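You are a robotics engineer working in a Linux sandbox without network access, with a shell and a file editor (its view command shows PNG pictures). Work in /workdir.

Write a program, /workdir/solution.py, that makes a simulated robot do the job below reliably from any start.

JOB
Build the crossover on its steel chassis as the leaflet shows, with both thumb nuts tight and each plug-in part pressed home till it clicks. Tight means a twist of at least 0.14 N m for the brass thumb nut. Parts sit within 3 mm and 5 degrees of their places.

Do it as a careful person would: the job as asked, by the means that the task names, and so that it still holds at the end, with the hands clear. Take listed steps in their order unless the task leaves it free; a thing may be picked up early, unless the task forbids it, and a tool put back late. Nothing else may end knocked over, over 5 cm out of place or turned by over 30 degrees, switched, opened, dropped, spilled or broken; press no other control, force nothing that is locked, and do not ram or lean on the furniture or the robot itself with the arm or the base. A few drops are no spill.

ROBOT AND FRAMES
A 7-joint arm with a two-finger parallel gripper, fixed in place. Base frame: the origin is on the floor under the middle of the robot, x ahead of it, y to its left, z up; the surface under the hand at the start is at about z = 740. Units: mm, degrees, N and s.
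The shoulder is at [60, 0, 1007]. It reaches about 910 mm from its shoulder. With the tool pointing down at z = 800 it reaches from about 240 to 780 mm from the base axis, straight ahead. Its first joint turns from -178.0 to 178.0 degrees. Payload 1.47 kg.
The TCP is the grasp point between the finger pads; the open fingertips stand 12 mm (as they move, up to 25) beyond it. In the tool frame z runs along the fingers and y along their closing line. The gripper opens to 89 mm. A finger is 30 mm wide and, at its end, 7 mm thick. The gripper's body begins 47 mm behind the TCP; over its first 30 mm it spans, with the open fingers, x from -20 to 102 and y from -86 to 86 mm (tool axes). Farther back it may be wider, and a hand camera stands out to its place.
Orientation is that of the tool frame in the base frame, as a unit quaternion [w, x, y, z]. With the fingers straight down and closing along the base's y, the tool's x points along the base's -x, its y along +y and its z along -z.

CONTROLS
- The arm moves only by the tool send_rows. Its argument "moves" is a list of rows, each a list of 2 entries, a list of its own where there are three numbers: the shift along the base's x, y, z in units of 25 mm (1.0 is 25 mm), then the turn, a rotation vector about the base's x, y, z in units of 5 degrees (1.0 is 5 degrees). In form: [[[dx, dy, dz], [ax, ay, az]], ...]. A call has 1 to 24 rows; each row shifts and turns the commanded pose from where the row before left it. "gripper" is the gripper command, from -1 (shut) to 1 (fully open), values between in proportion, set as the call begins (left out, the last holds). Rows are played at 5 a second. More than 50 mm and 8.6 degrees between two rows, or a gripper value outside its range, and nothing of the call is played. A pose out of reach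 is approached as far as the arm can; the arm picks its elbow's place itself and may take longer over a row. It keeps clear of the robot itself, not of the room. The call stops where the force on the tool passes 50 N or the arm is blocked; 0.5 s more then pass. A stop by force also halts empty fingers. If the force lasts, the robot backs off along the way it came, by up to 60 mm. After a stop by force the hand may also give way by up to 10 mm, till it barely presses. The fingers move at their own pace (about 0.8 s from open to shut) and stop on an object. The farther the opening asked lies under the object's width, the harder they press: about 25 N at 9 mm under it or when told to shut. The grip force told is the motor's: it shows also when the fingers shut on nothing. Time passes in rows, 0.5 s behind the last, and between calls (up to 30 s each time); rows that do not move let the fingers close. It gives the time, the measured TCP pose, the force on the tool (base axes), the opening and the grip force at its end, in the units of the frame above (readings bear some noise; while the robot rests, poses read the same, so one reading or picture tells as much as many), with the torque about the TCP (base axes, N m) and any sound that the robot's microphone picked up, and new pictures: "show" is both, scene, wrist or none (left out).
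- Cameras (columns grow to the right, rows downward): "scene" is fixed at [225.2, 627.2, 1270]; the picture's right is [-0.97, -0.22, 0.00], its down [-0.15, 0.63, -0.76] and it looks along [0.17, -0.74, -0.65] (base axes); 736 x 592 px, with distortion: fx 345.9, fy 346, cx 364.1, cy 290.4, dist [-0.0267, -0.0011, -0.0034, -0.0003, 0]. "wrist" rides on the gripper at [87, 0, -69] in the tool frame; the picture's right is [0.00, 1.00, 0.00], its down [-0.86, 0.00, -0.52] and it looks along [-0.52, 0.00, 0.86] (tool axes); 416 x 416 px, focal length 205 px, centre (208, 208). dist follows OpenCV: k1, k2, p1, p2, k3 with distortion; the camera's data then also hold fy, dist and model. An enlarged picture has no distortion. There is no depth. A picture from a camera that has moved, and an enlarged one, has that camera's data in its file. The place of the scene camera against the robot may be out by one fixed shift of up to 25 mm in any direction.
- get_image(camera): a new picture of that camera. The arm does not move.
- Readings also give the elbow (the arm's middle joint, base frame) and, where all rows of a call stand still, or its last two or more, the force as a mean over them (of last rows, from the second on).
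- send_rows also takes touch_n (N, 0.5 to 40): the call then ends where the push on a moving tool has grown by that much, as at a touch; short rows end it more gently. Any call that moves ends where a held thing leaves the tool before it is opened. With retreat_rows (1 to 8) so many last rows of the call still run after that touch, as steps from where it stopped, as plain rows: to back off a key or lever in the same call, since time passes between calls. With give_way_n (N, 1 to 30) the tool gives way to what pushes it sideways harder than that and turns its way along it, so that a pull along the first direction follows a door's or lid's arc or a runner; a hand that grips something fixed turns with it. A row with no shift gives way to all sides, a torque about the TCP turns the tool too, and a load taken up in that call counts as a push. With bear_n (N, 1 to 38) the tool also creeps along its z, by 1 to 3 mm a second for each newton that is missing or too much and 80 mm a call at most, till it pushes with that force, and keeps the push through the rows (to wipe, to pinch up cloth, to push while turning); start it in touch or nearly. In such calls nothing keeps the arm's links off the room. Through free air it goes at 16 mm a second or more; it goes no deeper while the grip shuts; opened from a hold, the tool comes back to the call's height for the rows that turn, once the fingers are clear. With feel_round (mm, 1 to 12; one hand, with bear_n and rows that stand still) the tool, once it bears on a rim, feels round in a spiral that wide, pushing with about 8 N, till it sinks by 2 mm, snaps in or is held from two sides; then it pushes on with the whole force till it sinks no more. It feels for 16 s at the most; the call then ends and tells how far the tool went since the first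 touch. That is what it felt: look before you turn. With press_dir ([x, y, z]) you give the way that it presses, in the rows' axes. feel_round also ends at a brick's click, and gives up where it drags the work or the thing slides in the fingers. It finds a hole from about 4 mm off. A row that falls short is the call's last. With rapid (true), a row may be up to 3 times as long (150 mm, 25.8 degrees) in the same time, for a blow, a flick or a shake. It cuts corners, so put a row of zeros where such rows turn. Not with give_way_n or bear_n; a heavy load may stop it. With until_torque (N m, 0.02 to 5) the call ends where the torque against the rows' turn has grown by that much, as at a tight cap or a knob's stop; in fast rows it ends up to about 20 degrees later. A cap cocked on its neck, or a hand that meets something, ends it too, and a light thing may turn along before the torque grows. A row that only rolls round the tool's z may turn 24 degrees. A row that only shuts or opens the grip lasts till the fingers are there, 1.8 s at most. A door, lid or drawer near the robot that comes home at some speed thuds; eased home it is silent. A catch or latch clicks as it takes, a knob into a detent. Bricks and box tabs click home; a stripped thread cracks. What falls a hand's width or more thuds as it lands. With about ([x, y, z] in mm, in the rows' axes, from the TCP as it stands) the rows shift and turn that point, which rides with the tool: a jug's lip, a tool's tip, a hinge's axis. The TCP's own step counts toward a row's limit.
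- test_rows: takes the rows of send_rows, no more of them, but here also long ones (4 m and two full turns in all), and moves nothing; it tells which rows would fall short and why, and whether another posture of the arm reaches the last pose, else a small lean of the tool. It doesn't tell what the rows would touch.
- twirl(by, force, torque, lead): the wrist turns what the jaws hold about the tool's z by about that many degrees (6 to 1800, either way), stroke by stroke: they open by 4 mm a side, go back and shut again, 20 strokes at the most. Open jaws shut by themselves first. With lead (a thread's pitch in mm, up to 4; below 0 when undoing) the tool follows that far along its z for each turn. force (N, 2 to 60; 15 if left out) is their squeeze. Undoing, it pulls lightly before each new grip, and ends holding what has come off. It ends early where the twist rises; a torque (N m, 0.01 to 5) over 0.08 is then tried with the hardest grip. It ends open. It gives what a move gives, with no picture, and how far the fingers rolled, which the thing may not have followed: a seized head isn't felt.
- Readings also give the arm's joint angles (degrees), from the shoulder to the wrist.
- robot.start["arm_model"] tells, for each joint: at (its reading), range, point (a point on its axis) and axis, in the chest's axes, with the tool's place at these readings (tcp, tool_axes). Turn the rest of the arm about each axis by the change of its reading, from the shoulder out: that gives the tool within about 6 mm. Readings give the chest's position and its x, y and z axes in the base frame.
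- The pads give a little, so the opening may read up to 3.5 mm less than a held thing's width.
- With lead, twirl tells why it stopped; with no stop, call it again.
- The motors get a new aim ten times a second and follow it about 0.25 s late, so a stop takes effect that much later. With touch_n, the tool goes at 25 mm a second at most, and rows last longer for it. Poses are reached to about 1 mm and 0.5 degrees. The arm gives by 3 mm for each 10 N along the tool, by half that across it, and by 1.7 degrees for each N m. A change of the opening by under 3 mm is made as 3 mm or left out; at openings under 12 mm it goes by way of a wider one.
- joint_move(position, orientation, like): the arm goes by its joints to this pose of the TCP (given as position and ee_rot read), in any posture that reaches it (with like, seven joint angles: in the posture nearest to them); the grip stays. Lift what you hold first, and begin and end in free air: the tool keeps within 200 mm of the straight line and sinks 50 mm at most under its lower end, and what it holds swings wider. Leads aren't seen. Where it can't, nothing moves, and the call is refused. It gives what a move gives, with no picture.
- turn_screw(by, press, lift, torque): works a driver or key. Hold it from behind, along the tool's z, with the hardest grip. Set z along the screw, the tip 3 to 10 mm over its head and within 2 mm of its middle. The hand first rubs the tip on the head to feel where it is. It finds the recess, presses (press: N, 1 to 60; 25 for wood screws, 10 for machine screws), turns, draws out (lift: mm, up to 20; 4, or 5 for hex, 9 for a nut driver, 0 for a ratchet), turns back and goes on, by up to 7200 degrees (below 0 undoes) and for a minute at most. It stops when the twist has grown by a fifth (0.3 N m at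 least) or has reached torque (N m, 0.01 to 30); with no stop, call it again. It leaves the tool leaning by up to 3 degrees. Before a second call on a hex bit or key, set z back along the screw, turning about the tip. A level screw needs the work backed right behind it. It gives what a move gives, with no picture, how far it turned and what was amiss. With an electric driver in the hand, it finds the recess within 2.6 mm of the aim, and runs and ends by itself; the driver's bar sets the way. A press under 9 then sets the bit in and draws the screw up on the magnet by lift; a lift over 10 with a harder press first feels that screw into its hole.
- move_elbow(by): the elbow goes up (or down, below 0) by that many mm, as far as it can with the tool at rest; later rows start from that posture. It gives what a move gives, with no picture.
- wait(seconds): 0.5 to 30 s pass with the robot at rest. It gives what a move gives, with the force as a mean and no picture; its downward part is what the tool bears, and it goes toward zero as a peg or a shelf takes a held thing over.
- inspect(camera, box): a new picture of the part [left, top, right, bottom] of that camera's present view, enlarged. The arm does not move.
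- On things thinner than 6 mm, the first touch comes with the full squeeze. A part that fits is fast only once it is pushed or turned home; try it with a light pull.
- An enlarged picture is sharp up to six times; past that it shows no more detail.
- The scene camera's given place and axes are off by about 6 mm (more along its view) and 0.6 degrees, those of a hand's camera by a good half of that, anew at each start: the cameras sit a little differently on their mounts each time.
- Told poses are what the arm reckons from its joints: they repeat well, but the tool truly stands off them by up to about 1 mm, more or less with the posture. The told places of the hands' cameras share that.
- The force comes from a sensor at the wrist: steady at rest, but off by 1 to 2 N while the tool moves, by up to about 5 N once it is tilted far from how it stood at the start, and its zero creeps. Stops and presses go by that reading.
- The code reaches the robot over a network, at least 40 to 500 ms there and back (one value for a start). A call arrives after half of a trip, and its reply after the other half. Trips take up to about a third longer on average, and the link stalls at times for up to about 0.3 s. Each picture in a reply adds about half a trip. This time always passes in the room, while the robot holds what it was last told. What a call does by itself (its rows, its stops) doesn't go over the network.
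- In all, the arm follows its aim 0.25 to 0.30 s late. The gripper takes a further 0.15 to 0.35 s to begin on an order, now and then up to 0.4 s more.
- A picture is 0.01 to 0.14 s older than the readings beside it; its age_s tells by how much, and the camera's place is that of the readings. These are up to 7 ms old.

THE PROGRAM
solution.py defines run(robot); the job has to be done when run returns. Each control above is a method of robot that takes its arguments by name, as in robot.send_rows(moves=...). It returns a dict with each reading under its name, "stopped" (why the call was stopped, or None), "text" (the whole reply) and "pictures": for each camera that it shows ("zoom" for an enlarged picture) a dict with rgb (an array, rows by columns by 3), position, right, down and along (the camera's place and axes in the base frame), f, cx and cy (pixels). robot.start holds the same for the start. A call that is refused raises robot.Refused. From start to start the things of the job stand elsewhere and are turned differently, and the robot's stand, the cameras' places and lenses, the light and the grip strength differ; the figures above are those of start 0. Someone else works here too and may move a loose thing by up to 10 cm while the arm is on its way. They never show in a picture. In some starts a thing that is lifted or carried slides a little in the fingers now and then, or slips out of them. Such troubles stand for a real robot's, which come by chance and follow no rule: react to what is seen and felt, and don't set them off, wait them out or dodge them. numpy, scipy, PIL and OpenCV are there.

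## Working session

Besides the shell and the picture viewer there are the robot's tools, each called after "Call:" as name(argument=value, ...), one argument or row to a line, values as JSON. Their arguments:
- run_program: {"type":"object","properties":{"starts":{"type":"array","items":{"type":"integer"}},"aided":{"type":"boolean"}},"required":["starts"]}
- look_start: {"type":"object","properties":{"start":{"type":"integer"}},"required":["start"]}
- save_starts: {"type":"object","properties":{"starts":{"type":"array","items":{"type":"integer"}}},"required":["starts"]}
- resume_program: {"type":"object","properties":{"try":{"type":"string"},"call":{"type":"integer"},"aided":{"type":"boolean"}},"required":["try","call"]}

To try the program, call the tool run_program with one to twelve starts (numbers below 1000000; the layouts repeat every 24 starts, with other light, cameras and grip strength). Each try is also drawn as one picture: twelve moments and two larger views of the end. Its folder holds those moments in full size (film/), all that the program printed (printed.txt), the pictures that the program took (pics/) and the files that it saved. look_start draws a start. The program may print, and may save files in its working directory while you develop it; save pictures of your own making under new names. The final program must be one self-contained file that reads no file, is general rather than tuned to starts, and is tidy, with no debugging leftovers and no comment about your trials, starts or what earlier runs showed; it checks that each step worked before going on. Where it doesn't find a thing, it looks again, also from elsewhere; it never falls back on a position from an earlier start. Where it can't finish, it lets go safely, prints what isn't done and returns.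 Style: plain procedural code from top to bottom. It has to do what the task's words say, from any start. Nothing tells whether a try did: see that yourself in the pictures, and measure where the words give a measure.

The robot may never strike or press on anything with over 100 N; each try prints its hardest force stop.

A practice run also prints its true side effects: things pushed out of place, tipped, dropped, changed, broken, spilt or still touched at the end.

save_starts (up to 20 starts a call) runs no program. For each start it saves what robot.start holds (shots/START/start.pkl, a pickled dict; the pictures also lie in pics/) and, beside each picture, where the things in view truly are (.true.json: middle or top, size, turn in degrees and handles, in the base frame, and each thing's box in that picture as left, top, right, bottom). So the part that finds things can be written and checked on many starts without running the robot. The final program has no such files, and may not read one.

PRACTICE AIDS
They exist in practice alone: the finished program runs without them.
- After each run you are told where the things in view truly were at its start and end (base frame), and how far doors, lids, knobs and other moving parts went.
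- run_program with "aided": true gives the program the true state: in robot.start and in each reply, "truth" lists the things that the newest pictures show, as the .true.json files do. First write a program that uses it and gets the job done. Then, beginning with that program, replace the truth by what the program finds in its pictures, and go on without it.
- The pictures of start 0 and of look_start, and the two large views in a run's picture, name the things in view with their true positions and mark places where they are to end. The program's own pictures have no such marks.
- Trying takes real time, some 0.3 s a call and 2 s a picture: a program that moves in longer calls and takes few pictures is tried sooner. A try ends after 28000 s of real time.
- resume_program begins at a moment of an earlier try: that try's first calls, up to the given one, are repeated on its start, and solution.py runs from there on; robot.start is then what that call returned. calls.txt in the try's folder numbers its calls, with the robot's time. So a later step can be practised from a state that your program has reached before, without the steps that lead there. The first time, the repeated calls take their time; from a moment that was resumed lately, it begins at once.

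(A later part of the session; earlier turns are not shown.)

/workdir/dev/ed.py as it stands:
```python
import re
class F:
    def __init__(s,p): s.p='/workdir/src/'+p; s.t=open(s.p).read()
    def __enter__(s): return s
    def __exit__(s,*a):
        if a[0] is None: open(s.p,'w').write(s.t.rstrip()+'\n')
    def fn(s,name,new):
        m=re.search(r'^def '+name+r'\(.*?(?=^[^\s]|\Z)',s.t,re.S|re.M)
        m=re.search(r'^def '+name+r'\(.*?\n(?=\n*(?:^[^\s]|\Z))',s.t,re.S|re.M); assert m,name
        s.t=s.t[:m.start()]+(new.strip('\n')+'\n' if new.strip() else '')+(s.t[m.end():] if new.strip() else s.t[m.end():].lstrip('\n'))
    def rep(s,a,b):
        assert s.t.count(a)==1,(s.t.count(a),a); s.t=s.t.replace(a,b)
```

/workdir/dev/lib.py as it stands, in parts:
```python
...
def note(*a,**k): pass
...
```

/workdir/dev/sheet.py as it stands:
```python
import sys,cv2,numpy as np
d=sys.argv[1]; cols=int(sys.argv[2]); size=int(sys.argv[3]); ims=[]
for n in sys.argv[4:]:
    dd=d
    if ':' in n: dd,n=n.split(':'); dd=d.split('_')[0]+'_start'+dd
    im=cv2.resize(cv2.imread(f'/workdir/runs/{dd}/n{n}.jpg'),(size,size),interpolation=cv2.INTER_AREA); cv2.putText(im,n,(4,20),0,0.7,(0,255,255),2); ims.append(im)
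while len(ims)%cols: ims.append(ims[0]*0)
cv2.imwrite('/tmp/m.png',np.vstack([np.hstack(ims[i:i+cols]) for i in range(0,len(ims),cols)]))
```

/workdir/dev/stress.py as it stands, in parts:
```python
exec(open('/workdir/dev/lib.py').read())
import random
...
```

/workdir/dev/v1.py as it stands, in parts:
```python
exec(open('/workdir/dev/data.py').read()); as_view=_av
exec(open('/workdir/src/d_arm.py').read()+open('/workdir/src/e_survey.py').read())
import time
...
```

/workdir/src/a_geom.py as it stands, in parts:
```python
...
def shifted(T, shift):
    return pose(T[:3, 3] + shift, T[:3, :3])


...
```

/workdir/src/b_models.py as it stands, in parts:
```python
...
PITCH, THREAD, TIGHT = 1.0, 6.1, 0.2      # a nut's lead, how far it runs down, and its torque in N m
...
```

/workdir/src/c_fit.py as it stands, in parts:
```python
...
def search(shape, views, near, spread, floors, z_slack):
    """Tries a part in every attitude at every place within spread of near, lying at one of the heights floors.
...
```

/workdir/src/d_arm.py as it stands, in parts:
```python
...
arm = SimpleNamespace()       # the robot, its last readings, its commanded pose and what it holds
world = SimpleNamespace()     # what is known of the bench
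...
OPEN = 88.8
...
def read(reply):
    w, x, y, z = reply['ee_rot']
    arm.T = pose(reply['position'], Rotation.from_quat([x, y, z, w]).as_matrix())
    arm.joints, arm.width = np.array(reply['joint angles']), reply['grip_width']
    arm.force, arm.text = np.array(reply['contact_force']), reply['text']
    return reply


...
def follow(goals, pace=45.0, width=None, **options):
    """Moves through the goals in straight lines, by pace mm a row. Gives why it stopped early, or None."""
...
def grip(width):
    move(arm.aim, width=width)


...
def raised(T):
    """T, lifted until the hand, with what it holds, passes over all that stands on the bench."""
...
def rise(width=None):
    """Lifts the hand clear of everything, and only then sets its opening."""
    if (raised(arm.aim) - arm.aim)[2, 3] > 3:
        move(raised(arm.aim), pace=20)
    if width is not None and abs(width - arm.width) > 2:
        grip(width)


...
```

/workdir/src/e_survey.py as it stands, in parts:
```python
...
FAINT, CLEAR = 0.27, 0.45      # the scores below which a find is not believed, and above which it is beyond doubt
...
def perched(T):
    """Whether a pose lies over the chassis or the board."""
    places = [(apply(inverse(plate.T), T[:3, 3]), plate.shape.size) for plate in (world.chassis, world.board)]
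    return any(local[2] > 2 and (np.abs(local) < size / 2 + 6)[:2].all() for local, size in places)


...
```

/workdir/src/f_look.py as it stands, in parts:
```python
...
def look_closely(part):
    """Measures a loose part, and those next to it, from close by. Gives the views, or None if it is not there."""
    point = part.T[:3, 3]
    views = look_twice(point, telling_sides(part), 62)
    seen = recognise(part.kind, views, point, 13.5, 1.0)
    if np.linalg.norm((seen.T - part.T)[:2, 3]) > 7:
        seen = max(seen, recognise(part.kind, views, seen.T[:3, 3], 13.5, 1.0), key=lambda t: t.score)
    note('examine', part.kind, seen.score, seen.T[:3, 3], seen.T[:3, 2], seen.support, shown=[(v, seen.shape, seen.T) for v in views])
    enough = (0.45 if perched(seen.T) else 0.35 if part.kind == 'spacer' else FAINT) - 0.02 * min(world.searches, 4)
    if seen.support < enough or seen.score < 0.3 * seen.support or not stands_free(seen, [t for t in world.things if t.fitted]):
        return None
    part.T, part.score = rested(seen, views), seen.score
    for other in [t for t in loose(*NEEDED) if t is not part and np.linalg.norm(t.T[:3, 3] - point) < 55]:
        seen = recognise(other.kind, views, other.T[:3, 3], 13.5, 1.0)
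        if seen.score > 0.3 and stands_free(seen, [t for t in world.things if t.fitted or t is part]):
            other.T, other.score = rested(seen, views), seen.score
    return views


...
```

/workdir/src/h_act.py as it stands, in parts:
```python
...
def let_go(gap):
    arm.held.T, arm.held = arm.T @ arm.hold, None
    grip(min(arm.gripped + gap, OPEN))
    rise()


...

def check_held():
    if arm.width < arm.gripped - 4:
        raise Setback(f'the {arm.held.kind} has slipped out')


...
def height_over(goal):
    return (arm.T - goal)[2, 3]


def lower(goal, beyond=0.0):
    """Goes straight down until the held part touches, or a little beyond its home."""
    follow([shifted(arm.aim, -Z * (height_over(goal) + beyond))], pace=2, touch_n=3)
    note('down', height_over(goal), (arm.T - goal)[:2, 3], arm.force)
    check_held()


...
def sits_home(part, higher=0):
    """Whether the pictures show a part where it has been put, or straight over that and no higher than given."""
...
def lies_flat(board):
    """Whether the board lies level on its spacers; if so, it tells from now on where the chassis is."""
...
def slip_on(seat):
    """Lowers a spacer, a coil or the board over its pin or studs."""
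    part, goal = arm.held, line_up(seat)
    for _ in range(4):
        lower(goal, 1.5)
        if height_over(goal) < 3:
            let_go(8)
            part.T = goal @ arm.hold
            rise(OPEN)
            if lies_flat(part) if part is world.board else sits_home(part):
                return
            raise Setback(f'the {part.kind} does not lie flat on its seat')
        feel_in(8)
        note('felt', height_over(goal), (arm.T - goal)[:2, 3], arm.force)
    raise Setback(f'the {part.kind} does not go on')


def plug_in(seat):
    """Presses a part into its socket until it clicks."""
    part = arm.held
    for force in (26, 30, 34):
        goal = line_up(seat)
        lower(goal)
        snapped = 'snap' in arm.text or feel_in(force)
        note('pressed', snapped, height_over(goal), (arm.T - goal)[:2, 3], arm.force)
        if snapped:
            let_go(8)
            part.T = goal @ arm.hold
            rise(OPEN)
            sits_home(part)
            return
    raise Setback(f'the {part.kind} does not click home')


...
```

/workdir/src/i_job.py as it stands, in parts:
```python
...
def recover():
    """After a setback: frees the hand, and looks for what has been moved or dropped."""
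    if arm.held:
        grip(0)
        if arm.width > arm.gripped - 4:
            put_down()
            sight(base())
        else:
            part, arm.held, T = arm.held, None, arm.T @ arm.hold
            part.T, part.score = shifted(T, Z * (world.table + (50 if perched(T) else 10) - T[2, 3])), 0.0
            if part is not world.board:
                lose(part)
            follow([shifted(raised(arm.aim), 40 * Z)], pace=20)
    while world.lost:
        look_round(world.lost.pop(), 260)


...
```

Call:
run_program(
  starts=[97,98,99,100,101,102,103,104],
)

```text
start 97: the program ran to its end; ended at 3969 s after 1910 calls; force stops 0; side effects: none; picture: runs/019_start97/film.png
truly, at the start (base frame, mm): crossover chassis middle [715.0, 170.0, 770.0], turned -90.0 degrees; nylon spacer middle [508.0, 558.0, 746.0], turned 96.0 degrees; nylon spacer middle [624.0, 321.0, 746.0], turned -64.0 degrees; circuit board middle [565.0, 402.0, 768.0], turned -172.0 degrees; large copper coil middle [820.0, -10.0, 760.0], turned 50.0 degrees; small copper coil middle [719.0, -3.0, 757.0], turned -80.0 degrees; brass thumb nut middle [786.0, -183.0, 754.0], turned 85.0 degrees; brass thumb nut middle [691.0, -239.0, 748.0], turned 5.0 degrees; can capacitor middle [762.0, -259.0, 753.0], turned -100.0 degrees; can capacitor middle [582.0, -144.0, 754.0], turned -149.0 degrees; film capacitor middle [728.0, -97.0, 757.0], turned 144.0 degrees; film capacitor middle [677.0, -101.0, 755.0], turned -74.0 degrees; ceramic resistor middle [576.0, -59.0, 751.0], turned -27.0 degrees; ceramic resistor middle [733.0, -192.0, 754.0], turned -18.0 degrees; terminal plug middle [670.0, -171.0, 756.0], turned 90.0 degrees; blue shorts middle [503.0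, -393.0, 830.0], its own corners (two of the hem, then the upper outer ends) [[523.0, -349.0, 807.0], [374.0, -366.0, 765.0], [393.0, -462.0, 773.0], [536.0, -469.0, 764.0]], the middle of its top edge [435.0, -405.0, 780.0], 18% lying open
truly, at the end (base frame, mm): crossover chassis middle [637.0, 168.0, 770.0], turned -82.0 degrees; nylon spacer middle [562.0, 263.0, 757.0], turned 3.0 degrees; nylon spacer middle [681.0, 282.0, 757.0], turned -79.0 degrees; circuit board middle [638.0, 168.0, 775.0], turned -82.0 degrees; large copper coil middle [653.0, 241.0, 779.0], turned -23.0 degrees; small copper coil middle [628.0, 91.0, 777.0], turned 5.0 degrees; brass thumb nut middle [627.0, 91.0, 793.0], turned -82.0 degrees; brass thumb nut middle [652.0, 241.0, 798.0], turned 52.0 degrees; can capacitor middle [686.0, 145.0, 787.0], turned 66.0 degrees; can capacitor middle [689.0, 101.0, 783.0], turned -135.0 degrees; film capacitor middle [680.0, 191.0, 781.0], turned -82.0 degrees; film capacitor middle [597.0, 138.0, 779.0], turned 99.0 degrees; ceramic resistor middle [604.0, 236.0, 777.0], turned -81.0 degrees; ceramic resistor middle [574.0, 228.0, 777.0], turned -83.0 degrees; terminal plug middle [591.0, 182.0, 778.0], turned -81.0 degrees; circuit board rest middle [715.0, 460.0, 750.0], turned -90.0 degrees
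Setback: practice drop of the spacer.
Setback: no spacer is to be seen.
Setback: no spacer is to be seen.
Setback: no spacer is to be seen.
Setback: practice drop of the spacer.
Setback: practice drop of the blue can.
Setback: the blue can is not where it was.
Setback: no blue can is to be seen.
Setback: the blue can is not where it was.
Setback: no blue can is to be seen.
Setback: the blue can is not where it was.
Setback: the blue can is not where it was.
Setback: the blue can is not where it was.
Setback: the blue can is not where it was.
Setback: practice drop of the red capacitor.
Setback: the red capacitor is not where it was.
Setback: practice drop of the white resistor.
Setback: the fingers did not close on the grey resistor as they should.
Setback: practice drop of the terminal plug.
The crossover is built.

start 98: the program ran to its end; ended at 954 s after 497 calls; force stops 0; side effects: none; picture: runs/019_start98/film.png
truly, at the start (base frame, mm): crossover chassis middle [617.0, 17.0, 770.0], turned 87.0 degrees; nylon spacer middle [500.0, 254.0, 746.0], turned 76.0 degrees; nylon spacer middle [485.0, 391.0, 746.0], turned -169.0 degrees; nylon spacer middle [606.0, 170.0, 746.0], turned 76.0 degrees; circuit board middle [620.0, 294.0, 772.0], turned 164.0 degrees; large copper coil middle [754.0, -198.0, 760.0], turned -93.0 degrees; small copper coil middle [750.0, -278.0, 757.0], turned -93.0 degrees; brass thumb nut middle [785.0, -366.0, 754.0], turned 65.0 degrees; brass thumb nut middle [701.0, -356.0, 754.0], turned -93.0 degrees; can capacitor middle [682.0, -161.0, 761.0], turned 27.0 degrees; can capacitor middle [681.0, -249.0, 764.0], turned -93.0 degrees; film capacitor middle [644.0, -284.0, 757.0], turned -9.0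 degrees; film capacitor middle [528.0, -349.0, 747.0], turned -70.0 degrees; ceramic resistor middle [620.0, -214.0, 754.0], turned -149.0 degrees; ceramic resistor middle [657.0, -352.0, 754.0], turned -163.0 degrees; terminal plug middle [542.0, -233.0, 748.0], turned 113.0 degrees
truly, at the end (base frame, mm): crossover chassis middle [618.0, -3.0, 773.0], turned 84.0 degrees; nylon spacer middle [420.0, 320.0, 746.0], turned 83.0 degrees; nylon spacer middle [666.0, -115.0, 764.0], turned -108.0 degrees; nylon spacer middle [408.0, -316.0, 746.0], turned 139.0 degrees; circuit board middle [409.0, 80.0, 752.0], turned 90.0 degrees; large copper coil middle [754.0, -198.0, 760.0], turned -93.0 degrees; small copper coil middle [750.0, -278.0, 757.0], turned -93.0 degrees; brass thumb nut middle [432.0, -161.0, 746.0], turned 147.0 degrees; brass thumb nut middle [701.0, -354.0, 754.0], turned -98.0 degrees; can capacitor middle [682.0, -160.0, 761.0], turned 56.0 degrees; can capacitor middle [681.0, -249.0, 764.0], turned -93.0 degrees; film capacitor middle [644.0, -284.0, 757.0], turned -9.0 degrees; film capacitor middle [528.0, -349.0, 747.0], turned -70.0 degrees; ceramic resistor middle [620.0, -214.0, 754.0], turned -149.0 degrees; ceramic resistor middle [657.0, -352.0, 754.0], turned -163.0 degrees; terminal plug middle [542.0, -233.0, 748.0], turned 113.0 degrees
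Setback: practice drop of the spacer.
Setback: the spacer has slipped out.
Setback: the spacer is not where it was.
Setback: the chassis is not where it was.
Setback: the chassis is not where it was.
Setback: the chassis is not where it was.
Setback: the chassis is not where it was.
Setback: the chassis is not where it was.
Setback: the chassis is not where it was.
Setback: the chassis is not where it was.
Not done: spacer, spacer, spacer, spacer, board, large coil, small coil, nut, nut, blue can, black can, yellow capacitor, red capacitor, white resistor, grey resistor, terminal plug

start 99: the program ran to its end; ended at 2578 s after 1197 calls; force stops 0; side effects: none; picture: runs/019_start99/film.png
truly, at the start (base frame, mm): crossover chassis middle [615.0, 236.0, 770.0], turned 90.0 degrees; nylon spacer middle [496.0, 468.0, 746.0], turned 179.0 degrees; nylon spacer middle [399.0, 557.0, 746.0], turned -55.0 degrees; circuit board middle [641.0, 516.0, 772.0], turned 67.0 degrees; large copper coil middle [763.0, 8.0, 760.0], turned 175.0 degrees; small copper coil middle [794.0, -75.0, 755.0], turned -28.0 degrees; brass thumb nut middle [762.0, -187.0, 750.0], turned -178.0 degrees; brass thumb nut middle [555.0, -179.0, 754.0], turned 132.0 degrees; can capacitor middle [696.0, 79.0, 757.0], turned 51.0 degrees; can capacitor middle [564.0, -10.0, 758.0], turned -48.0 degrees; film capacitor middle [631.0, -19.0, 757.0], turned -83.0 degrees; film capacitor middle [625.0, -145.0, 760.0], turned -90.0 degrees; ceramic resistor middle [541.0, -75.0, 754.0], turned 172.0 degrees; ceramic resistor middle [612.0, -83.0, 754.0], turned 100.0 degrees; terminal plug middle [525.0, -130.0, 748.0], turned -113.0 degrees; blue shorts middle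 [453.0, -343.0, 830.0], its own corners (two of the hem, then the upper outer ends) [[473.0, -299.0, 807.0], [324.0, -316.0, 765.0], [343.0, -412.0, 773.0], [486.0, -419.0, 764.0]], the middle of its top edge [385.0, -355.0, 780.0], 18% lying open
truly, at the end (base frame, mm): crossover chassis middle [587.0, 222.0, 770.0], turned 82.0 degrees; circuit board middle [587.0, 223.0, 775.0], turned 82.0 degrees; large copper coil middle [552.0, 157.0, 779.0], turned -132.0 degrees; small copper coil middle [620.0, 294.0, 777.0], turned -140.0 degrees; brass thumb nut middle [553.0, 157.0, 798.0], turned 36.0 degrees; brass thumb nut middle [620.0, 293.0, 793.0], turned 69.0 degrees; can capacitor middle [548.0, 258.0, 787.0], turned -121.0 degrees; can capacitor middle [558.0, 301.0, 783.0], turned 161.0 degrees; film capacitor middle [541.0, 213.0, 781.0], turned -98.0 degrees; film capacitor middle [635.0, 240.0, 779.0], turned 83.0 degrees; ceramic resistor middle [601.0, 148.0, 777.0], turned -98.0 degrees; ceramic resistor middle [633.0, 148.0, 777.0], turned -98.0 degrees; terminal plug middle [629.0, 197.0, 778.0], turned -98.0 degrees; crossover leaflet middle [931.0, 254.0, 873.0], turned -88.0 degrees; component board middle [665.0, -60.0, 744.0], turned -90.0 degrees; circuit board rest middle [665.0, 510.0, 750.0], turned -90.0 degrees
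Setback: practice drop of the spacer.
Setback: practice drop of the board.
Setback: practice drop of the terminal plug.
Setback: no terminal plug is to be seen.
Setback: the terminal plug is not where it was.
Setback: the terminal plug is not where it was.
The crossover is built.

start 100: the program ran to its end; ended at 2445 s after 1162 calls; force stops 0; side effects: none; picture: runs/019_start100/film.png
truly, at the start (base frame, mm): crossover chassis middle [637.0, 168.0, 770.0], turned 98.0 degrees; nylon spacer middle [513.0, 455.0, 746.0], turned -131.0 degrees; nylon spacer middle [530.0, 388.0, 746.0], turned 134.0 degrees; nylon spacer middle [564.0, 432.0, 754.0], turned 19.0 degrees; circuit board middle [627.0, 493.0, 772.0], turned -23.0 degrees; large copper coil middle [754.0, -14.0, 760.0], turned 110.0 degrees; small copper coil middle [797.0, -98.0, 754.0], turned -75.0 degrees; brass thumb nut middle [783.0, -239.0, 749.0], turned -35.0 degrees; brass thumb nut middle [651.0, -245.0, 746.0], turned 66.0 degrees; can capacitor middle [802.0, -162.0, 757.0], turned -29.0 degrees; can capacitor middle [560.0, -197.0, 758.0], turned 53.0 degrees; film capacitor middle [630.0, -124.0, 757.0], turned -70.0 degrees; film capacitor middle [603.0, -195.0, 755.0], turned 58.0 degrees; ceramic resistor middle [566.0, -54.0, 754.0], turned 138.0 degrees; ceramic resistor middle [678.0, -129.0, 754.0], turned 78.0 degrees; terminal plug middle [549.0, -117.0, 756.0], turned -129.0 degrees
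truly, at the end (base frame, mm): crossover chassis middle [637.0, 168.0, 770.0], turned 98.0 degrees; circuit board middle [636.0, 168.0, 775.0], turned 99.0 degrees; large copper coil middle [622.0, 94.0, 779.0], turned 178.0 degrees; small copper coil middle [647.0, 245.0, 777.0], turned -157.0 degrees; brass thumb nut middle [647.0, 245.0, 793.0], turned 141.0 degrees; brass thumb nut middle [622.0, 95.0, 798.0], turned -10.0 degrees; can capacitor middle [588.0, 191.0, 787.0], turned -3.0 degrees; can capacitor middle [586.0, 235.0, 783.0], turned 62.0 degrees; film capacitor middle [594.0, 145.0, 781.0], turned -81.0 degrees; film capacitor middle [677.0, 198.0, 779.0], turned -81.0 degrees; ceramic resistor middle [671.0, 100.0, 777.0], turned 98.0 degrees; ceramic resistor middle [701.0, 109.0, 777.0], turned -82.0 degrees; terminal plug middle [684.0, 155.0, 778.0], turned -81.0 degrees; crossover leaflet middle [943.0, 106.0, 873.0], turned -89.0 degrees; component board middle [665.0, -110.0, 744.0], turned -90.0 degrees; circuit board rest middle [673.0, 455.0, 750.0], turned -92.0 degrees
Setback: practice drop of the spacer.
Setback: practice drop of the board.
Setback: a move was cut short: stopped in row 4: the held thing left the tool; the commanded pose is now the measured one.
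Setback: a swing was cut short: the held thing left the tool; the commanded pose is now the measured one.
Setback: practice drop of the nut.
Setback: practice drop of the white resistor.
The crossover is built.

start 101: the program ran to its end; ended at 1934 s after 972 calls; force stops 0; side effects: none; picture: runs/019_start101/film.png
truly, at the start (base frame, mm): crossover chassis middle [572.0, 132.0, 770.0], turned -154.0 degrees; nylon spacer middle [547.0, 454.0, 754.0], turned 26.0 degrees; nylon spacer middle [580.0, 529.0, 754.0], turned 121.0 degrees; nylon spacer middle [596.0, 298.0, 754.0], turned 53.0 degrees; nylon spacer middle [561.0, 366.0, 754.0], turned -105.0 degrees; circuit board middle [735.0, 418.0, 772.0], turned 1.0 degrees; large copper coil middle [761.0, -50.0, 760.0], turned 27.0 degrees; small copper coil middle [796.0, -169.0, 755.0], turned 30.0 degrees; brass thumb nut middle [724.0, -276.0, 754.0], turned 57.0 degrees; brass thumb nut middle [628.0, -288.0, 750.0], turned 173.0 degrees; can capacitor middle [677.0, -57.0, 761.0], turned -75.0 degrees; can capacitor middle [669.0, -217.0, 758.0], turned 45.0 degrees; film capacitor middle [527.0, -162.0, 753.0], turned 40.0 degrees; film capacitor middle [623.0, -221.0, 755.0], turned 1.0 degrees; ceramic resistor middle [529.0, -109.0, 751.0], turned -43.0 degrees; ceramic resistor middle [564.0, -213.0, 754.0], turned -144.0 degrees
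truly, at the end (base frame, mm): crossover chassis middle [571.0, 132.0, 770.0], turned -154.0 degrees; nylon spacer middle [504.0, 33.0, 757.0], turned 27.0 degrees; nylon spacer middle [450.0, 139.0, 757.0], turned 40.0 degrees; nylon spacer middle [639.0, 233.0, 757.0], turned 99.0 degrees; circuit board middle [571.0, 132.0, 775.0], turned -154.0 degrees; large copper coil middle [645.0, 140.0, 779.0], turned 23.0 degrees; small copper coil middle [494.0, 119.0, 777.0], turned 69.0 degrees; brass thumb nut middle [645.0, 141.0, 798.0], turned -47.0 degrees; brass thumb nut middle [494.0, 119.0, 793.0], turned -5.0 degrees; can capacitor middle [563.0, 80.0, 787.0], turned -121.0 degrees; can capacitor middle [522.0, 64.0, 783.0], turned -91.0 degrees; film capacitor middle [605.0, 99.0, 781.0], turned 26.0 degrees; film capacitor middle [535.0, 94.0, 775.0], turned 35.0 degrees; ceramic resistor middle [529.0, -109.0, 751.0], turned -43.0 degrees; ceramic resistor middle [564.0, -213.0, 754.0], turned -144.0 degrees; terminal plug middle [624.0, -182.0, 756.0], turned 68.0 degrees
Setback: practice drop of the spacer.
Setback: no spacer is to be seen.
Setback: the fingers did not close on the nut as they should.
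Setback: the nut is not where it was.
Setback: practice drop of the nut.
Setback: practice drop of the red capacitor.
Setback: the red capacitor cannot be gripped where it lies.
Setback: the red capacitor cannot be gripped where it lies.
Setback: the red capacitor cannot be gripped where it lies.
Setback: the red capacitor cannot be gripped where it lies.
Setback: that may not be the red capacitor.
Setback: the red capacitor cannot be gripped where it lies.
Setback: the red capacitor cannot be gripped where it lies.
Setback: the red capacitor cannot be gripped where it lies.
Setback: the red capacitor cannot be gripped where it lies.
Not done: red capacitor, white resistor, grey resistor, terminal plug

start 102: the program ran to its end; ended at 2242 s after 1080 calls; force stops 0; side effects: none; picture: runs/019_start102/film.png
truly, at the start (base frame, mm): crossover chassis middle [681.0, 219.0, 770.0], turned -92.0 degrees; nylon spacer middle [564.0, 327.0, 746.0], turned 53.0 degrees; circuit board middle [513.0, 496.0, 768.0], turned -130.0 degrees; large copper coil middle [740.0, 15.0, 760.0], turned -90.0 degrees; small copper coil middle [716.0, -52.0, 757.0], turned -31.0 degrees; brass thumb nut middle [775.0, -151.0, 754.0], turned -58.0 degrees; brass thumb nut middle [708.0, -114.0, 754.0], turned 65.0 degrees; can capacitor middle [670.0, 20.0, 768.0], turned -90.0 degrees; can capacitor middle [629.0, 4.0, 758.0], turned -13.0 degrees; film capacitor middle [641.0, -56.0, 757.0], turned -103.0 degrees; film capacitor middle [560.0, -4.0, 755.0], turned 130.0 degrees; ceramic resistor middle [595.0, -137.0, 754.0], turned 86.0 degrees; ceramic resistor middle [529.0, -78.0, 749.0], turned 88.0 degrees; terminal plug middle [530.0,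 -133.0, 748.0], turned -150.0 degrees
truly, at the end (base frame, mm): crossover chassis middle [608.0, 214.0, 770.0], turned -100.0 degrees; nylon spacer middle [531.0, 120.0, 757.0], turned -94.0 degrees; nylon spacer middle [567.0, 327.0, 757.0], turned -79.0 degrees; circuit board middle [608.0, 213.0, 775.0], turned -100.0 degrees; large copper coil middle [645.0, 278.0, 779.0], turned 155.0 degrees; small copper coil middle [574.0, 143.0, 777.0], turned 37.0 degrees; brass thumb nut middle [645.0, 278.0, 798.0], turned 106.0 degrees; brass thumb nut middle [574.0, 143.0, 793.0], turned -25.0 degrees; can capacitor middle [647.0, 176.0, 787.0], turned -40.0 degrees; can capacitor middle [635.0, 133.0, 783.0], turned 69.0 degrees; film capacitor middle [656.0, 221.0, 781.0], turned -100.0 degrees; film capacitor middle [560.0, 197.0, 779.0], turned -100.0 degrees; ceramic resistor middle [597.0, 288.0, 777.0], turned 80.0 degrees; ceramic resistor middle [566.0, 290.0, 777.0], turned 80.0 degrees; terminal plug middle [568.0, 241.0, 778.0], turned -99.0 degrees; circuit board rest middle [665.0, 510.0, 750.0], turned -90.0 degrees
Setback: practice drop of the spacer.
Setback: practice drop of the spacer.
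Setback: practice drop of the board.
Setback: practice drop of the black can.
The crossover is built.

start 103: the program ran to its end; ended at 2188 s after 1163 calls; force stops 0; side effects: none; picture: runs/019_start103/film.png
truly, at the start (base frame, mm): crossover chassis middle [719.0, 186.0, 770.0], turned -89.0 degrees; nylon spacer middle [569.0, 602.0, 746.0], turned -103.0 degrees; nylon spacer middle [523.0, 467.0, 746.0], turned -70.0 degrees; nylon spacer middle [578.0, 283.0, 746.0], turned 118.0 degrees; nylon spacer middle [598.0, 364.0, 754.0], turned -91.0 degrees; circuit board middle [630.0, 501.0, 772.0], turned 20.0 degrees; large copper coil middle [745.0, -186.0, 760.0], turned -11.0 degrees; small copper coil middle [679.0, 20.0, 755.0], turned -1.0 degrees; brass thumb nut middle [793.0, -2.0, 750.0], turned 93.0 degrees; brass thumb nut middle [663.0, -229.0, 754.0], turned -10.0 degrees; can capacitor middle [741.0, -8.0, 761.0], turned -60.0 degrees; can capacitor middle [625.0, -137.0, 758.0], turned 13.0 degrees; film capacitor middle [669.0, -115.0, 757.0], turned 26.0 degrees; film capacitor middle [585.0, -38.0, 755.0], turned -33.0 degrees; ceramic resistor middle [546.0, -146.0, 754.0], turned 71.0 degrees; ceramic resistor middle [681.0, -50.0, 754.0], turned 123.0 degrees
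truly, at the end (base frame, mm): crossover chassis middle [622.0, 175.0, 770.0], turned -77.0 degrees; circuit board middle [622.0, 175.0, 775.0], turned -77.0 degrees; large copper coil middle [631.0, 248.0, 779.0], turned -93.0 degrees; small copper coil middle [618.0, 96.0, 777.0], turned 58.0 degrees; brass thumb nut middle [631.0, 249.0, 798.0], turned 126.0 degrees; brass thumb nut middle [618.0, 97.0, 793.0], turned 87.0 degrees; can capacitor middle [672.0, 155.0, 787.0], turned -119.0 degrees; can capacitor middle [678.0, 112.0, 783.0], turned 22.0 degrees; film capacitor middle [662.0, 200.0, 781.0], turned 103.0 degrees; film capacitor middle [584.0, 141.0, 779.0], turned 104.0 degrees; ceramic resistor middle [582.0, 239.0, 777.0], turned -77.0 degrees; ceramic resistor middle [553.0, 228.0, 777.0], turned 103.0 degrees; terminal plug middle [574.0, 184.0, 778.0], turned -77.0 degrees; circuit board rest middle [665.0, 460.0, 750.0], turned -90.0 degrees; component board middle [665.0, -110.0, 744.0], turned -90.0 degrees; crossover leaflet middle [933.0, 127.0, 873.0], turned -91.0 degrees
Setback: the fingers did not close on the spacer as they should.
Setback: the spacer is not where it was.
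Setback: practice drop of the spacer.
Setback: practice drop of the board.
Setback: practice drop of the terminal plug.
The crossover is built.

start 104: the program ran to its end; ended at 3125 s after 1447 calls; force stops 0; side effects: none; picture: runs/019_start104/film.png
truly, at the start (base frame, mm): crossover chassis middle [737.0, 175.0, 770.0], turned -87.0 degrees; nylon spacer middle [541.0, 483.0, 746.0], turned 146.0 degrees; nylon spacer middle [582.0, 354.0, 746.0], turned 163.0 degrees; nylon spacer middle [612.0, 269.0, 746.0], turned -90.0 degrees; circuit board middle [668.0, 512.0, 772.0], turned -165.0 degrees; large copper coil middle [709.0, -22.0, 760.0], turned 12.0 degrees; small copper coil middle [762.0, -127.0, 757.0], turned -143.0 degrees; brass thumb nut middle [849.0, -215.0, 751.0], turned -94.0 degrees; brass thumb nut middle [550.0, -241.0, 746.0], turned -115.0 degrees; can capacitor middle [776.0, 27.0, 757.0], turned 52.0 degrees; can capacitor middle [656.0, -129.0, 758.0], turned 7.0 degrees; film capacitor middle [658.0, -90.0, 757.0], turned 153.0 degrees; film capacitor middle [596.0, -146.0, 755.0], turned -92.0 degrees; ceramic resistor middle [717.0, -202.0, 754.0], turned -74.0 degrees; ceramic resistor middle [574.0, -46.0, 746.0], turned -73.0 degrees; terminal plug middle [612.0, -193.0, 756.0], turned 83.0 degrees
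truly, at the end (base frame, mm): crossover chassis middle [643.0, 157.0, 770.0], turned -88.0 degrees; nylon spacer middle [579.0, 259.0, 757.0], turned 87.0 degrees; circuit board middle [643.0, 156.0, 775.0], turned -88.0 degrees; large copper coil middle [666.0, 227.0, 779.0], turned -77.0 degrees; small copper coil middle [623.0, 80.0, 777.0], turned 36.0 degrees; brass thumb nut middle [623.0, 81.0, 793.0], turned -99.0 degrees; brass thumb nut middle [665.0, 227.0, 798.0], turned -76.0 degrees; can capacitor middle [688.0, 127.0, 787.0], turned 118.0 degrees; can capacitor middle [685.0, 83.0, 783.0], turned -168.0 degrees; film capacitor middle [688.0, 173.0, 781.0], turned 92.0 degrees; film capacitor middle [599.0, 131.0, 779.0], turned 92.0 degrees; ceramic resistor middle [617.0, 227.0, 777.0], turned -88.0 degrees; ceramic resistor middle [586.0, 222.0, 777.0], turned -88.0 degrees; terminal plug middle [597.0, 175.0, 778.0], turned -89.0 degrees; circuit board rest middle [715.0, 460.0, 750.0], turned -90.0 degrees; component board middle [715.0, -110.0, 744.0], turned -90.0 degrees
Setback: practice drop of the spacer.
Setback: a swing was cut short: the held thing left the tool; the commanded pose is now the measured one.
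Setback: practice drop of the board.
Setback: practice drop of the small coil.
Setback: the small coil is not where it was.
Setback: a swing was cut short: the held thing left the tool; the commanded pose is now the measured one.
Setback: a swing was cut short: the held thing left the tool; the commanded pose is now the measured one.
Setback: practice drop of the nut.
Setback: practice drop of the blue can.
Setback: the blue can is not where it was.
Setback: the blue can is not where it was.
Setback: the blue can is not where it was.
Setback: practice drop of the red capacitor.
Setback: a move was cut short: stopped in row 4: the held thing left the tool; the commanded pose is now the measured one.
Setback: the grey resistor is no longer there.
The crossover is built.
```

```bash
cd /workdir; grep "^\*" runs/019_start98/trace.txt | sed -n '/INJECT/,$p' | cut -c1-165 | head -42; echo; for s in 97 98 99 100 101 102 103 104; do echo -n "$s: "; grep "^\*" runs/019_start$s/trace.txt | grep "FLIP\| plan nut" | awk '{ if ($3=="plan") printf "p(%s,%s) ",$7,$8; else printf "%s ",$3}'; echo; done
```

```text
* 156 INJECT spacer [626.0 -112.5 826.5]
* 157 SETBACK practice drop of the spacer
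* 168 examine spacer 0.57 [626.1 -123.2 746.1] [0.01 0.00 1.00] 0.74 pic[30, 31]
* 172 examine spacer 0.47 [484.9 390.6 746.0] [-0.01 0.01 1.00] 0.56 pic[32, 33]
* 172 plan spacer [-0.00 0.00 1.00] 2.04 True 0 -3.5 0.00
* 176 hover spacer 0.86 [-0.23 0.02 0.00] pic[34]
* 178 grip spacer -0.80 [0.03 -0.31 0.61]
* 185 hold spacer 0.78 [0.17 0.00 0.15] [-0.00 -0.31 -0.00] pic[35]
* 186 plate chassis 0.51 [0.37 -0.34 0.16] pic[36, 37]
* 191 down 11.8 [0.23 -0.33] [-0.20 -0.60 0.80]
* 191 SETBACK the spacer has slipped out
* 202 examine spacer 0.22 [665.6 -112.2 759.7] [-0.00 0.26 0.97] 0.29 pic[38, 39]
* 206 examine spacer 0.14 [532.1 -111.9 759.1] [0.99 -0.10 0.12] 0.23 pic[40, 41]
* 210 examine spacer 0.18 [662.1 -116.3 759.0] [0.28 0.08 0.96] 0.23 pic[42, 43]
* 214 examine spacer 0.14 [533.4 -111.7 760.5] [-0.90 0.11 0.42] 0.21 pic[44, 45]
* 218 examine spacer 0.08 [639.8 -126.9 759.0] [0.12 -0.99 -0.08] 0.15 pic[46, 47]
* 218 SETBACK the spacer is not where it was
* 226 examine spacer 0.19 [665.0 -115.1 759.6] [-0.09 -0.07 0.99] 0.27 pic[48, 49]
* 230 examine spacer 0.17 [663.2 -115.5 759.7] [0.15 0.09 0.99] 0.23 pic[50, 51]
* 234 sight board 0.70 0.70 0.20 [619.7 293.5 764.2] [0.43 -0.31 -0.05] 164.3 [0.00 0.00 1.00] pic[52, 53]
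* 238 hover board 0.65 [0.17 -0.22 0.05] pic[54]
* 240 grip board 0.00 [0.49 -0.49 0.44]
* 245 put board [408.6 80.0 749.1] 5.1
* 256 examine spacer 0.69 [579.8 285.1 754.6] [0.00 -0.00 1.00] 0.83 pic[55, 56]
* 260 examine spacer 0.49 [499.8 254.1 746.8] [0.02 -0.02 1.00] 0.58 pic[57, 58]
* 264 examine spacer 0.53 [579.9 285.2 754.1] [-0.00 0.00 1.00] 0.64 pic[59, 60]
* 264 plan spacer [0.00 -0.00 1.00] 8.2 True 0 56.1 0.00
* 268 hover spacer 0.86 [-0.03 -0.91 0.00] pic[61]
* 270 grip spacer 0.00 [0.31 -0.25 0.61]
* 277 hold spacer 0.74 [0.25 0.02 -0.18] [0.00 -0.14 0.00] pic[62]
* 278 plate chassis 0.05 [0.40 -0.34 0.05] pic[63, 64]
* 278 SETBACK the chassis is not where it was
* 283 put spacer [408.2 -316.2 746.7] 0.66
* 290 sight chassis 0.17 0.07 0.11 [614.3 -2.65 751.8] [-2.93 -19.7 0.75] 81.9 [0.00 -0.00 1.00] pic[65, 66]
* 316 sight chassis 0.31 0.30 0.18 [617.5 -4.3 752.6] [0.43 -0.07 1.56] 83.8 [0.00 0.00 1.00] pic[67, 68]
* 320 examine spacer 0.62 [500.0 253.6 747.0] [0.01 0.00 1.00] 0.79 pic[69, 70]
* 320 plan spacer [0.00 0.00 1.00] 2.06 True 0 4.8 0.00
* 324 hover spacer 0.85 [-0.57 -0.09 0.00] pic[71]
* 326 grip spacer 0.00 [0.05 0.04 0.31]
* 333 hold spacer 0.80 [0.23 -0.00 0.17] [-0.00 -0.21 -0.00] pic[72]
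* 334 plate chassis 0.23 [-3.1 -0.98 -0.02] pic[73, 74]
* 334 SETBACK the chassis is not where it was

97: FLIPPED FLIPPED p(0.91],14.3) p(-1.00],39.4) p(-0.00],18.0) p(1.00],1.50) p(-1.00],39.4) p(-0.00],18.2) p(1.00],1.45) 
98: FLIPFAIL FLIPPED 
99: FLIPPED FLIPPED p(-1.00],39.4) p(-0.00],18.1) p(1.00],1.48) p(-1.00],39.4) p(-0.00],18.1) p(1.00],1.48) 
100: FLIPFAIL FLIPPED p(-1.00],39.4) p(-0.00],18.1) p(1.00],1.45) p(-1.00],39.4) p(-0.00],18.0) p(1.00],1.49) p(-0.00],19.0) p(1.00],1.51) 
101: FLIPPED FLIPPED p(-1.00],39.4) p(-1.00],39.4) p(-0.00],18.4) p(1.00],1.48) p(-1.00],39.4) p(-0.00],18.1) p(1.00],1.46) p(1.00],16.1) p(1.00],1.50) 
102: FLIPPED FLIPFAIL p(0.00],18.2) p(1.00],1.49) p(-1.00],39.4) p(-0.00],18.1) p(1.00],1.48) 
103: FLIPPED FLIPPED p(-1.00],39.4) p(-0.00],18.1) p(1.00],1.48) p(-1.00],39.4) p(-0.00],18.1) p(1.00],1.46) 
104: FLIPPED FLIPPED p(-1.00],39.4) p(1.00],1.54) p(-1.00],39.7) p(-0.00],18.5) p(1.00],1.50) p(-1.00],39.4) p(-0.00],18.0) p(1.00],1.45) 
```

```bash
cd /workdir; awk '($1>=186 && $1<=199)' runs/019_start98/trace.txt | cut -c1-330; python3 dev/sheet.py 019_start98 3 330 36 37 38 39 67 68
```

```text
187 358.6 send_rows {'moves': 2} p[671.6, -91.0, 805.2] f[-0.2, -0.3, 0.0] m[0.05, -0.03, 0.0] w15.2 j[-10, 39, 2, 89, -1, 52, -104] 
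188 359.7 send_rows {'moves': 1} p[671.5, -91.0, 805.1] f[-0.3, -0.4, 0.1] m[0.06, -0.04, -0.01] w15.2 j[-10, 39, 2, 89, -1, 52, -104] 
189 360.9 send_rows {'moves': 1} p[671.5, -91.0, 805.1] f[-0.2, -0.3, 0.0] m[0.04, -0.04, 0.0] w15.2 j[-10, 39, 2, 89, -1, 52, -104] 
190 362.1 send_rows {'moves': 1} p[672.5, -91.7, 803.9] f[-0.1, -0.5, 0.1] m[0.07, -0.01, 0.0] w15.2 j[-10, 39, 2, 89, -1, 52, -104] 
191 364.8 send_rows {'moves': 13, 'touch_n': 3} p[672.3, -91.6, 791.5] f[-0.2, -0.6, 0.8] m[0.1, -0.01, -0.01] w4.8 j[-10, 40, 2, 89, -1, 51, -104] ['stopped in row 8: the held thing left the tool; the commanded pose is now the measured one']
192 366.0 send_rows {'moves': 1, 'gripper': -1.0} p[672.3, -91.6, 791.5] f[-0.2, -0.7, 0.4] m[0.1, -0.02, 0.01] w4.8 j[-10, 40, 2, 89, -1, 51, -104] ['mean force: [-0.02, -0.66, 0.34]']
193 368.0 send_rows {'moves': 5} p[669.0, -87.1, 878.0] f[-2.9, 3.4, -14.7] m[0.15, 0.0, 0.01] w4.8 j[-10, 34, 3, 85, -1, 62, -104] 
194 370.7 send_rows {'moves': 1, 'gripper': 1.0} p[669.3, -86.8, 878.3] f[-0.4, -0.3, 0.2] m[0.04, -0.06, 0.0] w88.8 j[-10, 34, 3, 85, -1, 62, -104] ['mean force: [0.06, -0.92, -2.39]']
195 373.4 joint_move {} p[560.0, -160.6, 1010.4] f[-0.3, -0.8, 0.8] m[0.11, -0.01, 0.06] w88.8 j[-16, -4, -4, 120, 8, 46, -25] 
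197 375.8 joint_move {} p[559.5, -20.3, 1009.8] f[-0.2, -0.4, 0.2] m[0.06, -0.02, 0.05] w88.8 j[-2, -9, 0, 126, 1, 44, -3] 
199 381.4 joint_move {} p[625.8, -64.0, 843.6] f[-0.2, -0.4, 0.5] m[0.07, -0.02, 0.0] w88.8 j[-5, 27, -2, 102, 1, 51, -3] 
```

View /tmp/m.png

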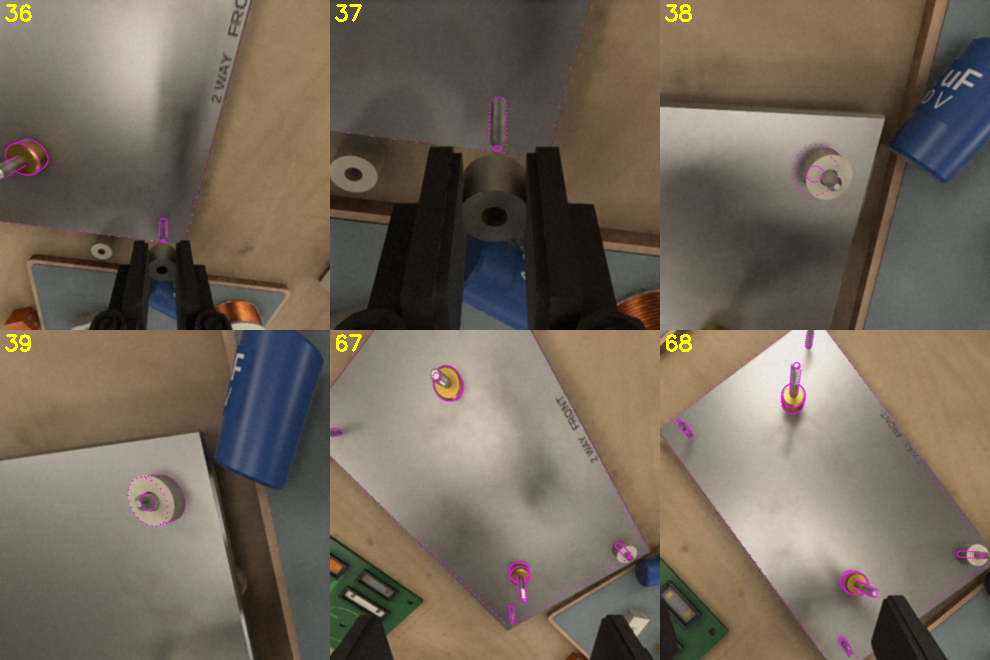

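```bash
cd /workdir; grep "^\*" runs/019_start101/trace.txt | tac | sed '/INJECT/q' | tac | head -5 | cut -c1-150; N=$(grep "^\*" runs/019_start101/trace.txt | tac | sed '/INJECT/q' | tac | grep -m1 "examine red" | sed 's/.*pic\[//; s/\]//; s/,//'); python3 dev/sheet.py 019_start101 2 380 $N; for s in 97 104 99; do echo == $s; grep "^\*" runs/019_start$s/trace.txt | awk '/INJECT (blue|terminal)/{f=1} f&&/plan/{print; exit} f' | cut -c1-120 | grep -v "examine.* 0\.[01][0-9] \[" | head -22; done
```

```text
* 911 INJECT red capacitor [527.6 113.6 831.3]
* 912 SETBACK practice drop of the red capacitor
* 923 examine red capacitor 0.45 [535.4 93.7 774.9] [0.58 -0.82 0.01] 0.47 pic[184, 185]
* 927 examine red capacitor 0.50 [535.5 93.2 775.5] [0.57 -0.82 0.02] 0.54 pic[186, 187]
* 927 SETBACK the red capacitor cannot be gripped where it lies
== 97
* 992 INJECT blue can [685.2 114.9 839.0]
* 993 SETBACK practice drop of the blue can
* 1004 examine blue can 0.43 [662.0 135.0 782.1] [0.08 1.00 0.04] 0.45 pic[223, 224]
* 1008 examine blue can 0.34 [662.1 135.2 781.8] [-0.09 -0.99 -0.05] 0.35 pic[225, 226]
* 1008 SETBACK the blue can is not where it was
* 1016 examine blue can 0.36 [662.2 135.3 782.4] [-0.07 -1.00 0.02] 0.38 pic[227, 228]
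* 1044 examine blue can 0.29 [662.3 135.5 783.3] [-0.08 -1.00 -0.02] 0.31 pic[229, 230]
* 1048 examine blue can 0.38 [661.8 135.8 781.2] [0.07 1.00 0.03] 0.41 pic[231, 232]
* 1048 SETBACK no blue can is to be seen
* 1076 examine blue can 0.35 [662.2 136.6 781.4] [0.08 1.00 0.05] 0.38 pic[233, 234]
* 1080 examine blue can 0.39 [662.1 136.4 782.3] [0.10 0.99 0.09] 0.43 pic[235, 236]
* 1084 examine blue can 0.31 [662.8 135.2 783.6] [0.06 1.00 0.00] 0.32 pic[237, 238]
* 1084 SETBACK the blue can is not where it was
* 1092 examine blue can 0.36 [662.0 135.1 782.4] [0.07 1.00 -0.03] 0.38 pic[239, 240]
* 1120 examine blue can 0.28 [662.6 136.0 781.0] [-0.13 -0.99 -0.03] 0.31 pic[241, 242]
* 1120 SETBACK no blue can is to be seen
* 1149 examine blue can 0.32 [662.4 135.7 783.5] [-0.07 -1.00 -0.02] 0.33 pic[243, 244]
* 1153 examine blue can 0.43 [662.2 136.3 782.1] [0.09 0.99 0.08] 0.47 pic[245, 246]
* 1157 examine blue can 0.30 [662.4 135.2 783.9] [0.06 1.00 0.00] 0.32 pic[247, 248]
* 1157 SETBACK the blue can is not where it was
* 1165 examine blue can 0.37 [662.9 135.7 781.2] [-0.08 -1.00 -0.03] 0.39 pic[249, 250]
* 1169 examine blue can 0.27 [662.0 135.7 780.9] [-0.08 -0.99 -0.13] 0.28 pic[251, 252]
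== 104
* 961 INJECT blue can [660.6 138.4 839.3]
* 962 SETBACK practice drop of the blue can
* 973 examine blue can 0.46 [684.1 147.4 784.2] [-1.00 -0.07 0.02] 0.50 pic[200, 201]
* 977 examine blue can 0.36 [685.7 147.3 785.7] [1.00 0.07 -0.00] 0.41 pic[202, 203]
* 977 SETBACK the blue can is not where it was
* 985 examine blue can 0.41 [683.9 147.3 783.8] [-1.00 -0.07 0.02] 0.45 pic[204, 205]
* 989 examine blue can 0.35 [685.6 147.4 785.8] [1.00 0.07 0.00] 0.39 pic[206, 207]
* 989 SETBACK the blue can is not where it was
* 997 examine blue can 0.42 [684.1 147.4 784.3] [1.00 0.07 -0.01] 0.46 pic[208, 209]
* 1001 examine blue can 0.37 [685.3 147.5 785.9] [1.00 0.07 0.01] 0.42 pic[210, 211]
* 1001 SETBACK the blue can is not where it was
* 1009 examine blue can 0.42 [683.9 147.4 784.2] [-1.00 -0.07 0.02] 0.46 pic[212, 213]
* 1013 examine blue can 0.45 [684.5 147.4 785.1] [1.00 0.08 0.01] 0.50 pic[214, 215]
* 1013 plan blue can [1.00 0.08 0.00] 16.2 False 62.0 -8.9 9.0
== 99
* 996 INJECT terminal plug [571.2 168.8 830.1]
* 997 SETBACK practice drop of the terminal plug
* 1008 examine terminal plug 0.41 [582.3 188.3 778.9] [0.84 0.54 -0.02] 0.44 pic[211, 212]
* 1012 examine terminal plug 0.27 [629.2 198.6 780.6] [0.03 -0.31 0.95] 0.34 pic[213, 214]
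* 1040 examine terminal plug 0.34 [582.3 186.8 778.6] [0.84 0.54 -0.03] 0.44 pic[215, 216]
* 1044 examine terminal plug 0.31 [629.5 200.5 780.9] [0.10 0.95 -0.30] 0.39 pic[217, 218]
* 1044 SETBACK no terminal plug is to be seen
* 1073 examine terminal plug 0.38 [582.2 187.2 778.9] [0.85 0.53 -0.03] 0.47 pic[219, 220]
* 1077 examine terminal plug 0.36 [583.3 182.6 779.6] [-0.22 0.30 0.93] 0.39 pic[221, 222]
* 1077 SETBACK the terminal plug is not where it was
* 1085 examine terminal plug 0.43 [582.4 188.3 779.1] [0.84 0.54 -0.00] 0.46 pic[223, 224]
* 1089 examine terminal plug 0.36 [582.2 187.8 778.6] [0.84 0.54 -0.04] 0.40 pic[225, 226]
* 1089 SETBACK the terminal plug is not where it was
* 1097 examine terminal plug 0.20 [631.4 199.0 777.3] [0.94 -0.20 -0.28] 0.24 pic[227, 228]
* 1101 examine terminal plug 0.38 [582.2 188.1 779.5] [-0.14 -0.03 0.99] 0.42 pic[229, 230]
* 1105 examine terminal plug 0.49 [582.3 187.9 779.7] [0.84 0.54 -0.07] 0.51 pic[231, 232]
* 1107 plan terminal plug [-0.84 -0.54 -0.00] 21.1 False -33.0 12.9 30.0
```

View /tmp/m.png

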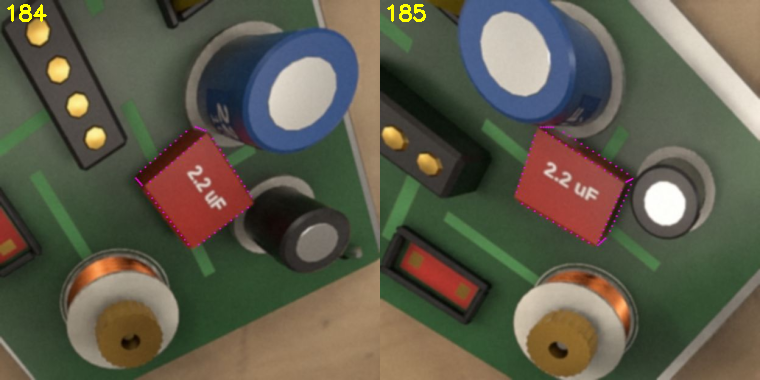

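```bash
cd /workdir; export OMP_NUM_THREADS=1 OPENBLAS_NUM_THREADS=1; python3 - <<'E'
import glob,re,collections,numpy as np
W=collections.defaultdict(list)
for f in glob.glob('/workdir/runs/01[6-9]*/trace.txt'):
    L=open(f).read().split('\n')
    for i,l in enumerate(L):
        m=re.match(r'\* \d+ grip ([a-z ]+) ',l)
        if m and ' f[' in L[i+1]: W[m[1]].append(float(re.search(r' f\[([^\]]*)\]',L[i+1])[1].split(',')[2]))
print({k:(min(v),round(np.median(v),1),max(v)) for k,v in W.items()})
import sys; sys.path.insert(0,'/workdir/dev')
from ed import F
with F('e_survey.py') as f:
    pass
with F('f_look.py') as f:
    f.rep('''    enough = (0.45 if perched(seen.T) else 0.35 if part.kind == 'spacer' else FAINT) - 0.02 * min(world.searches, 4)
''','''    new_on_top = perched(seen.T) and not (part.tries and perched(part.T))
    enough = (CLEAR if new_on_top else 0.35 if part.kind == 'spacer' else FAINT) * (1 - 0.08 * min(world.searches, 4))
''')
with F('h_act.py') as f:
    f.rep('''def check_held():
    if arm.width < arm.gripped - 4:
''','''def slipped():
    return arm.width < arm.gripped - 4


def check_held():
    if slipped():
''')
    f.rep('''    note('down', height_over(goal), (arm.T - goal)[:2, 3], arm.force)
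    check_held()
''','''    note('down', height_over(goal), (arm.T - goal)[:2, 3], arm.force)
''')
    f.rep('''    """Lowers a spacer, a coil or the board over its pin or studs."""''','''    """Lowers a spacer, a coil or the board over its pin or studs; one that slips out on the way may drop home."""''')
    f.rep("if height_over(goal) < 3:\n            let_go(8)\n            part.T = goal @ arm.hold\n            rise(OPEN)\n            if lies_flat(part) if part is world.board else sits_home(part):\n                return\n",
          "if height_over(goal) < 3 or slipped():\n            let_go(8)\n            part.T = goal @ arm.hold\n            rise(OPEN)\n            if lies_flat(part) if part is world.board else sits_home(part):\n                return\n")
    f.rep('''        lower(goal)
        snapped =''','''        lower(goal)
        check_held()
        snapped =''')
    f.rep('''    lower(goal)
    if height_over(goal) > THREAD''','''    lower(goal)
    check_held()
    if height_over(goal) > THREAD''')
    f.rep("        if arm.width < arm.gripped - 4:\n            rise(OPEN)\n","        if slipped():\n            grip(arm.gripped + 10)\n            rise(OPEN)\n")
with F('i_job.py') as f:
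    f.rep("        if arm.width > arm.gripped - 4:\n","        if not slipped():\n")
    f.rep("            follow([shifted(raised(arm.aim), 40 * Z)], pace=20)\n","            grip(arm.gripped + 8)\n            follow([shifted(raised(arm.aim), 40 * Z)], pace=20)\n")
E
grep -n "def rise" -A8 src/d_arm.py | head -3; grep -h "twirl" runs/017_start27/trace.txt | cut -c1-260 | sed -n 1,2p
```

```text
{'spacer': (-1.4, np.float64(-0.1), 2.0), 'board': (-3.3, np.float64(-2.4), 3.2), 'large coil': (-3.2, np.float64(-2.1), -1.4), 'small coil': (-2.1, np.float64(-1.1), 0.4), 'nut': (-1.9, np.float64(-0.4), 1.4), 'blue can': (-1.6, np.float64(-0.6), 1.4), 'black can': (-1.4, np.float64(-0.3), 0.9), 'yellow capacitor': (-2.1, np.float64(-0.2), 0.9), 'red capacitor': (-1.6, np.float64(-0.2), 1.0), 'white resistor': (-2.1, np.float64(-0.2), 1.3), 'grey resistor': (-1.8, np.float64(0.0), 2.3), 'terminal plug': (-1.8, np.float64(-0.2), 1.1)}
212:def rise(width=None):
213-    """Lifts the hand clear of everything, and only then sets its opening."""
214-    if (raised(arm.aim) - arm.aim)[2, 3] > 3:
350 508.6 twirl {'by': 300, 'lead': 1.0, 'torque': 0.2} p[554.2, 159.0, 827.0] f[-0.2, 0.4, 0.1] m[-0.07, -0.03, 0.01] w32.6 j[42, 22, -26, 115, 13, 46, 106] ['mean force: [-0.39, 0.49, 0.03]', 'fingers rolled: 300.0', 'strokes: 3']
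* 350 twirl 5.3 [0.73 0.31 2.82] [-0.20 0.40 0.10] 300.0
```

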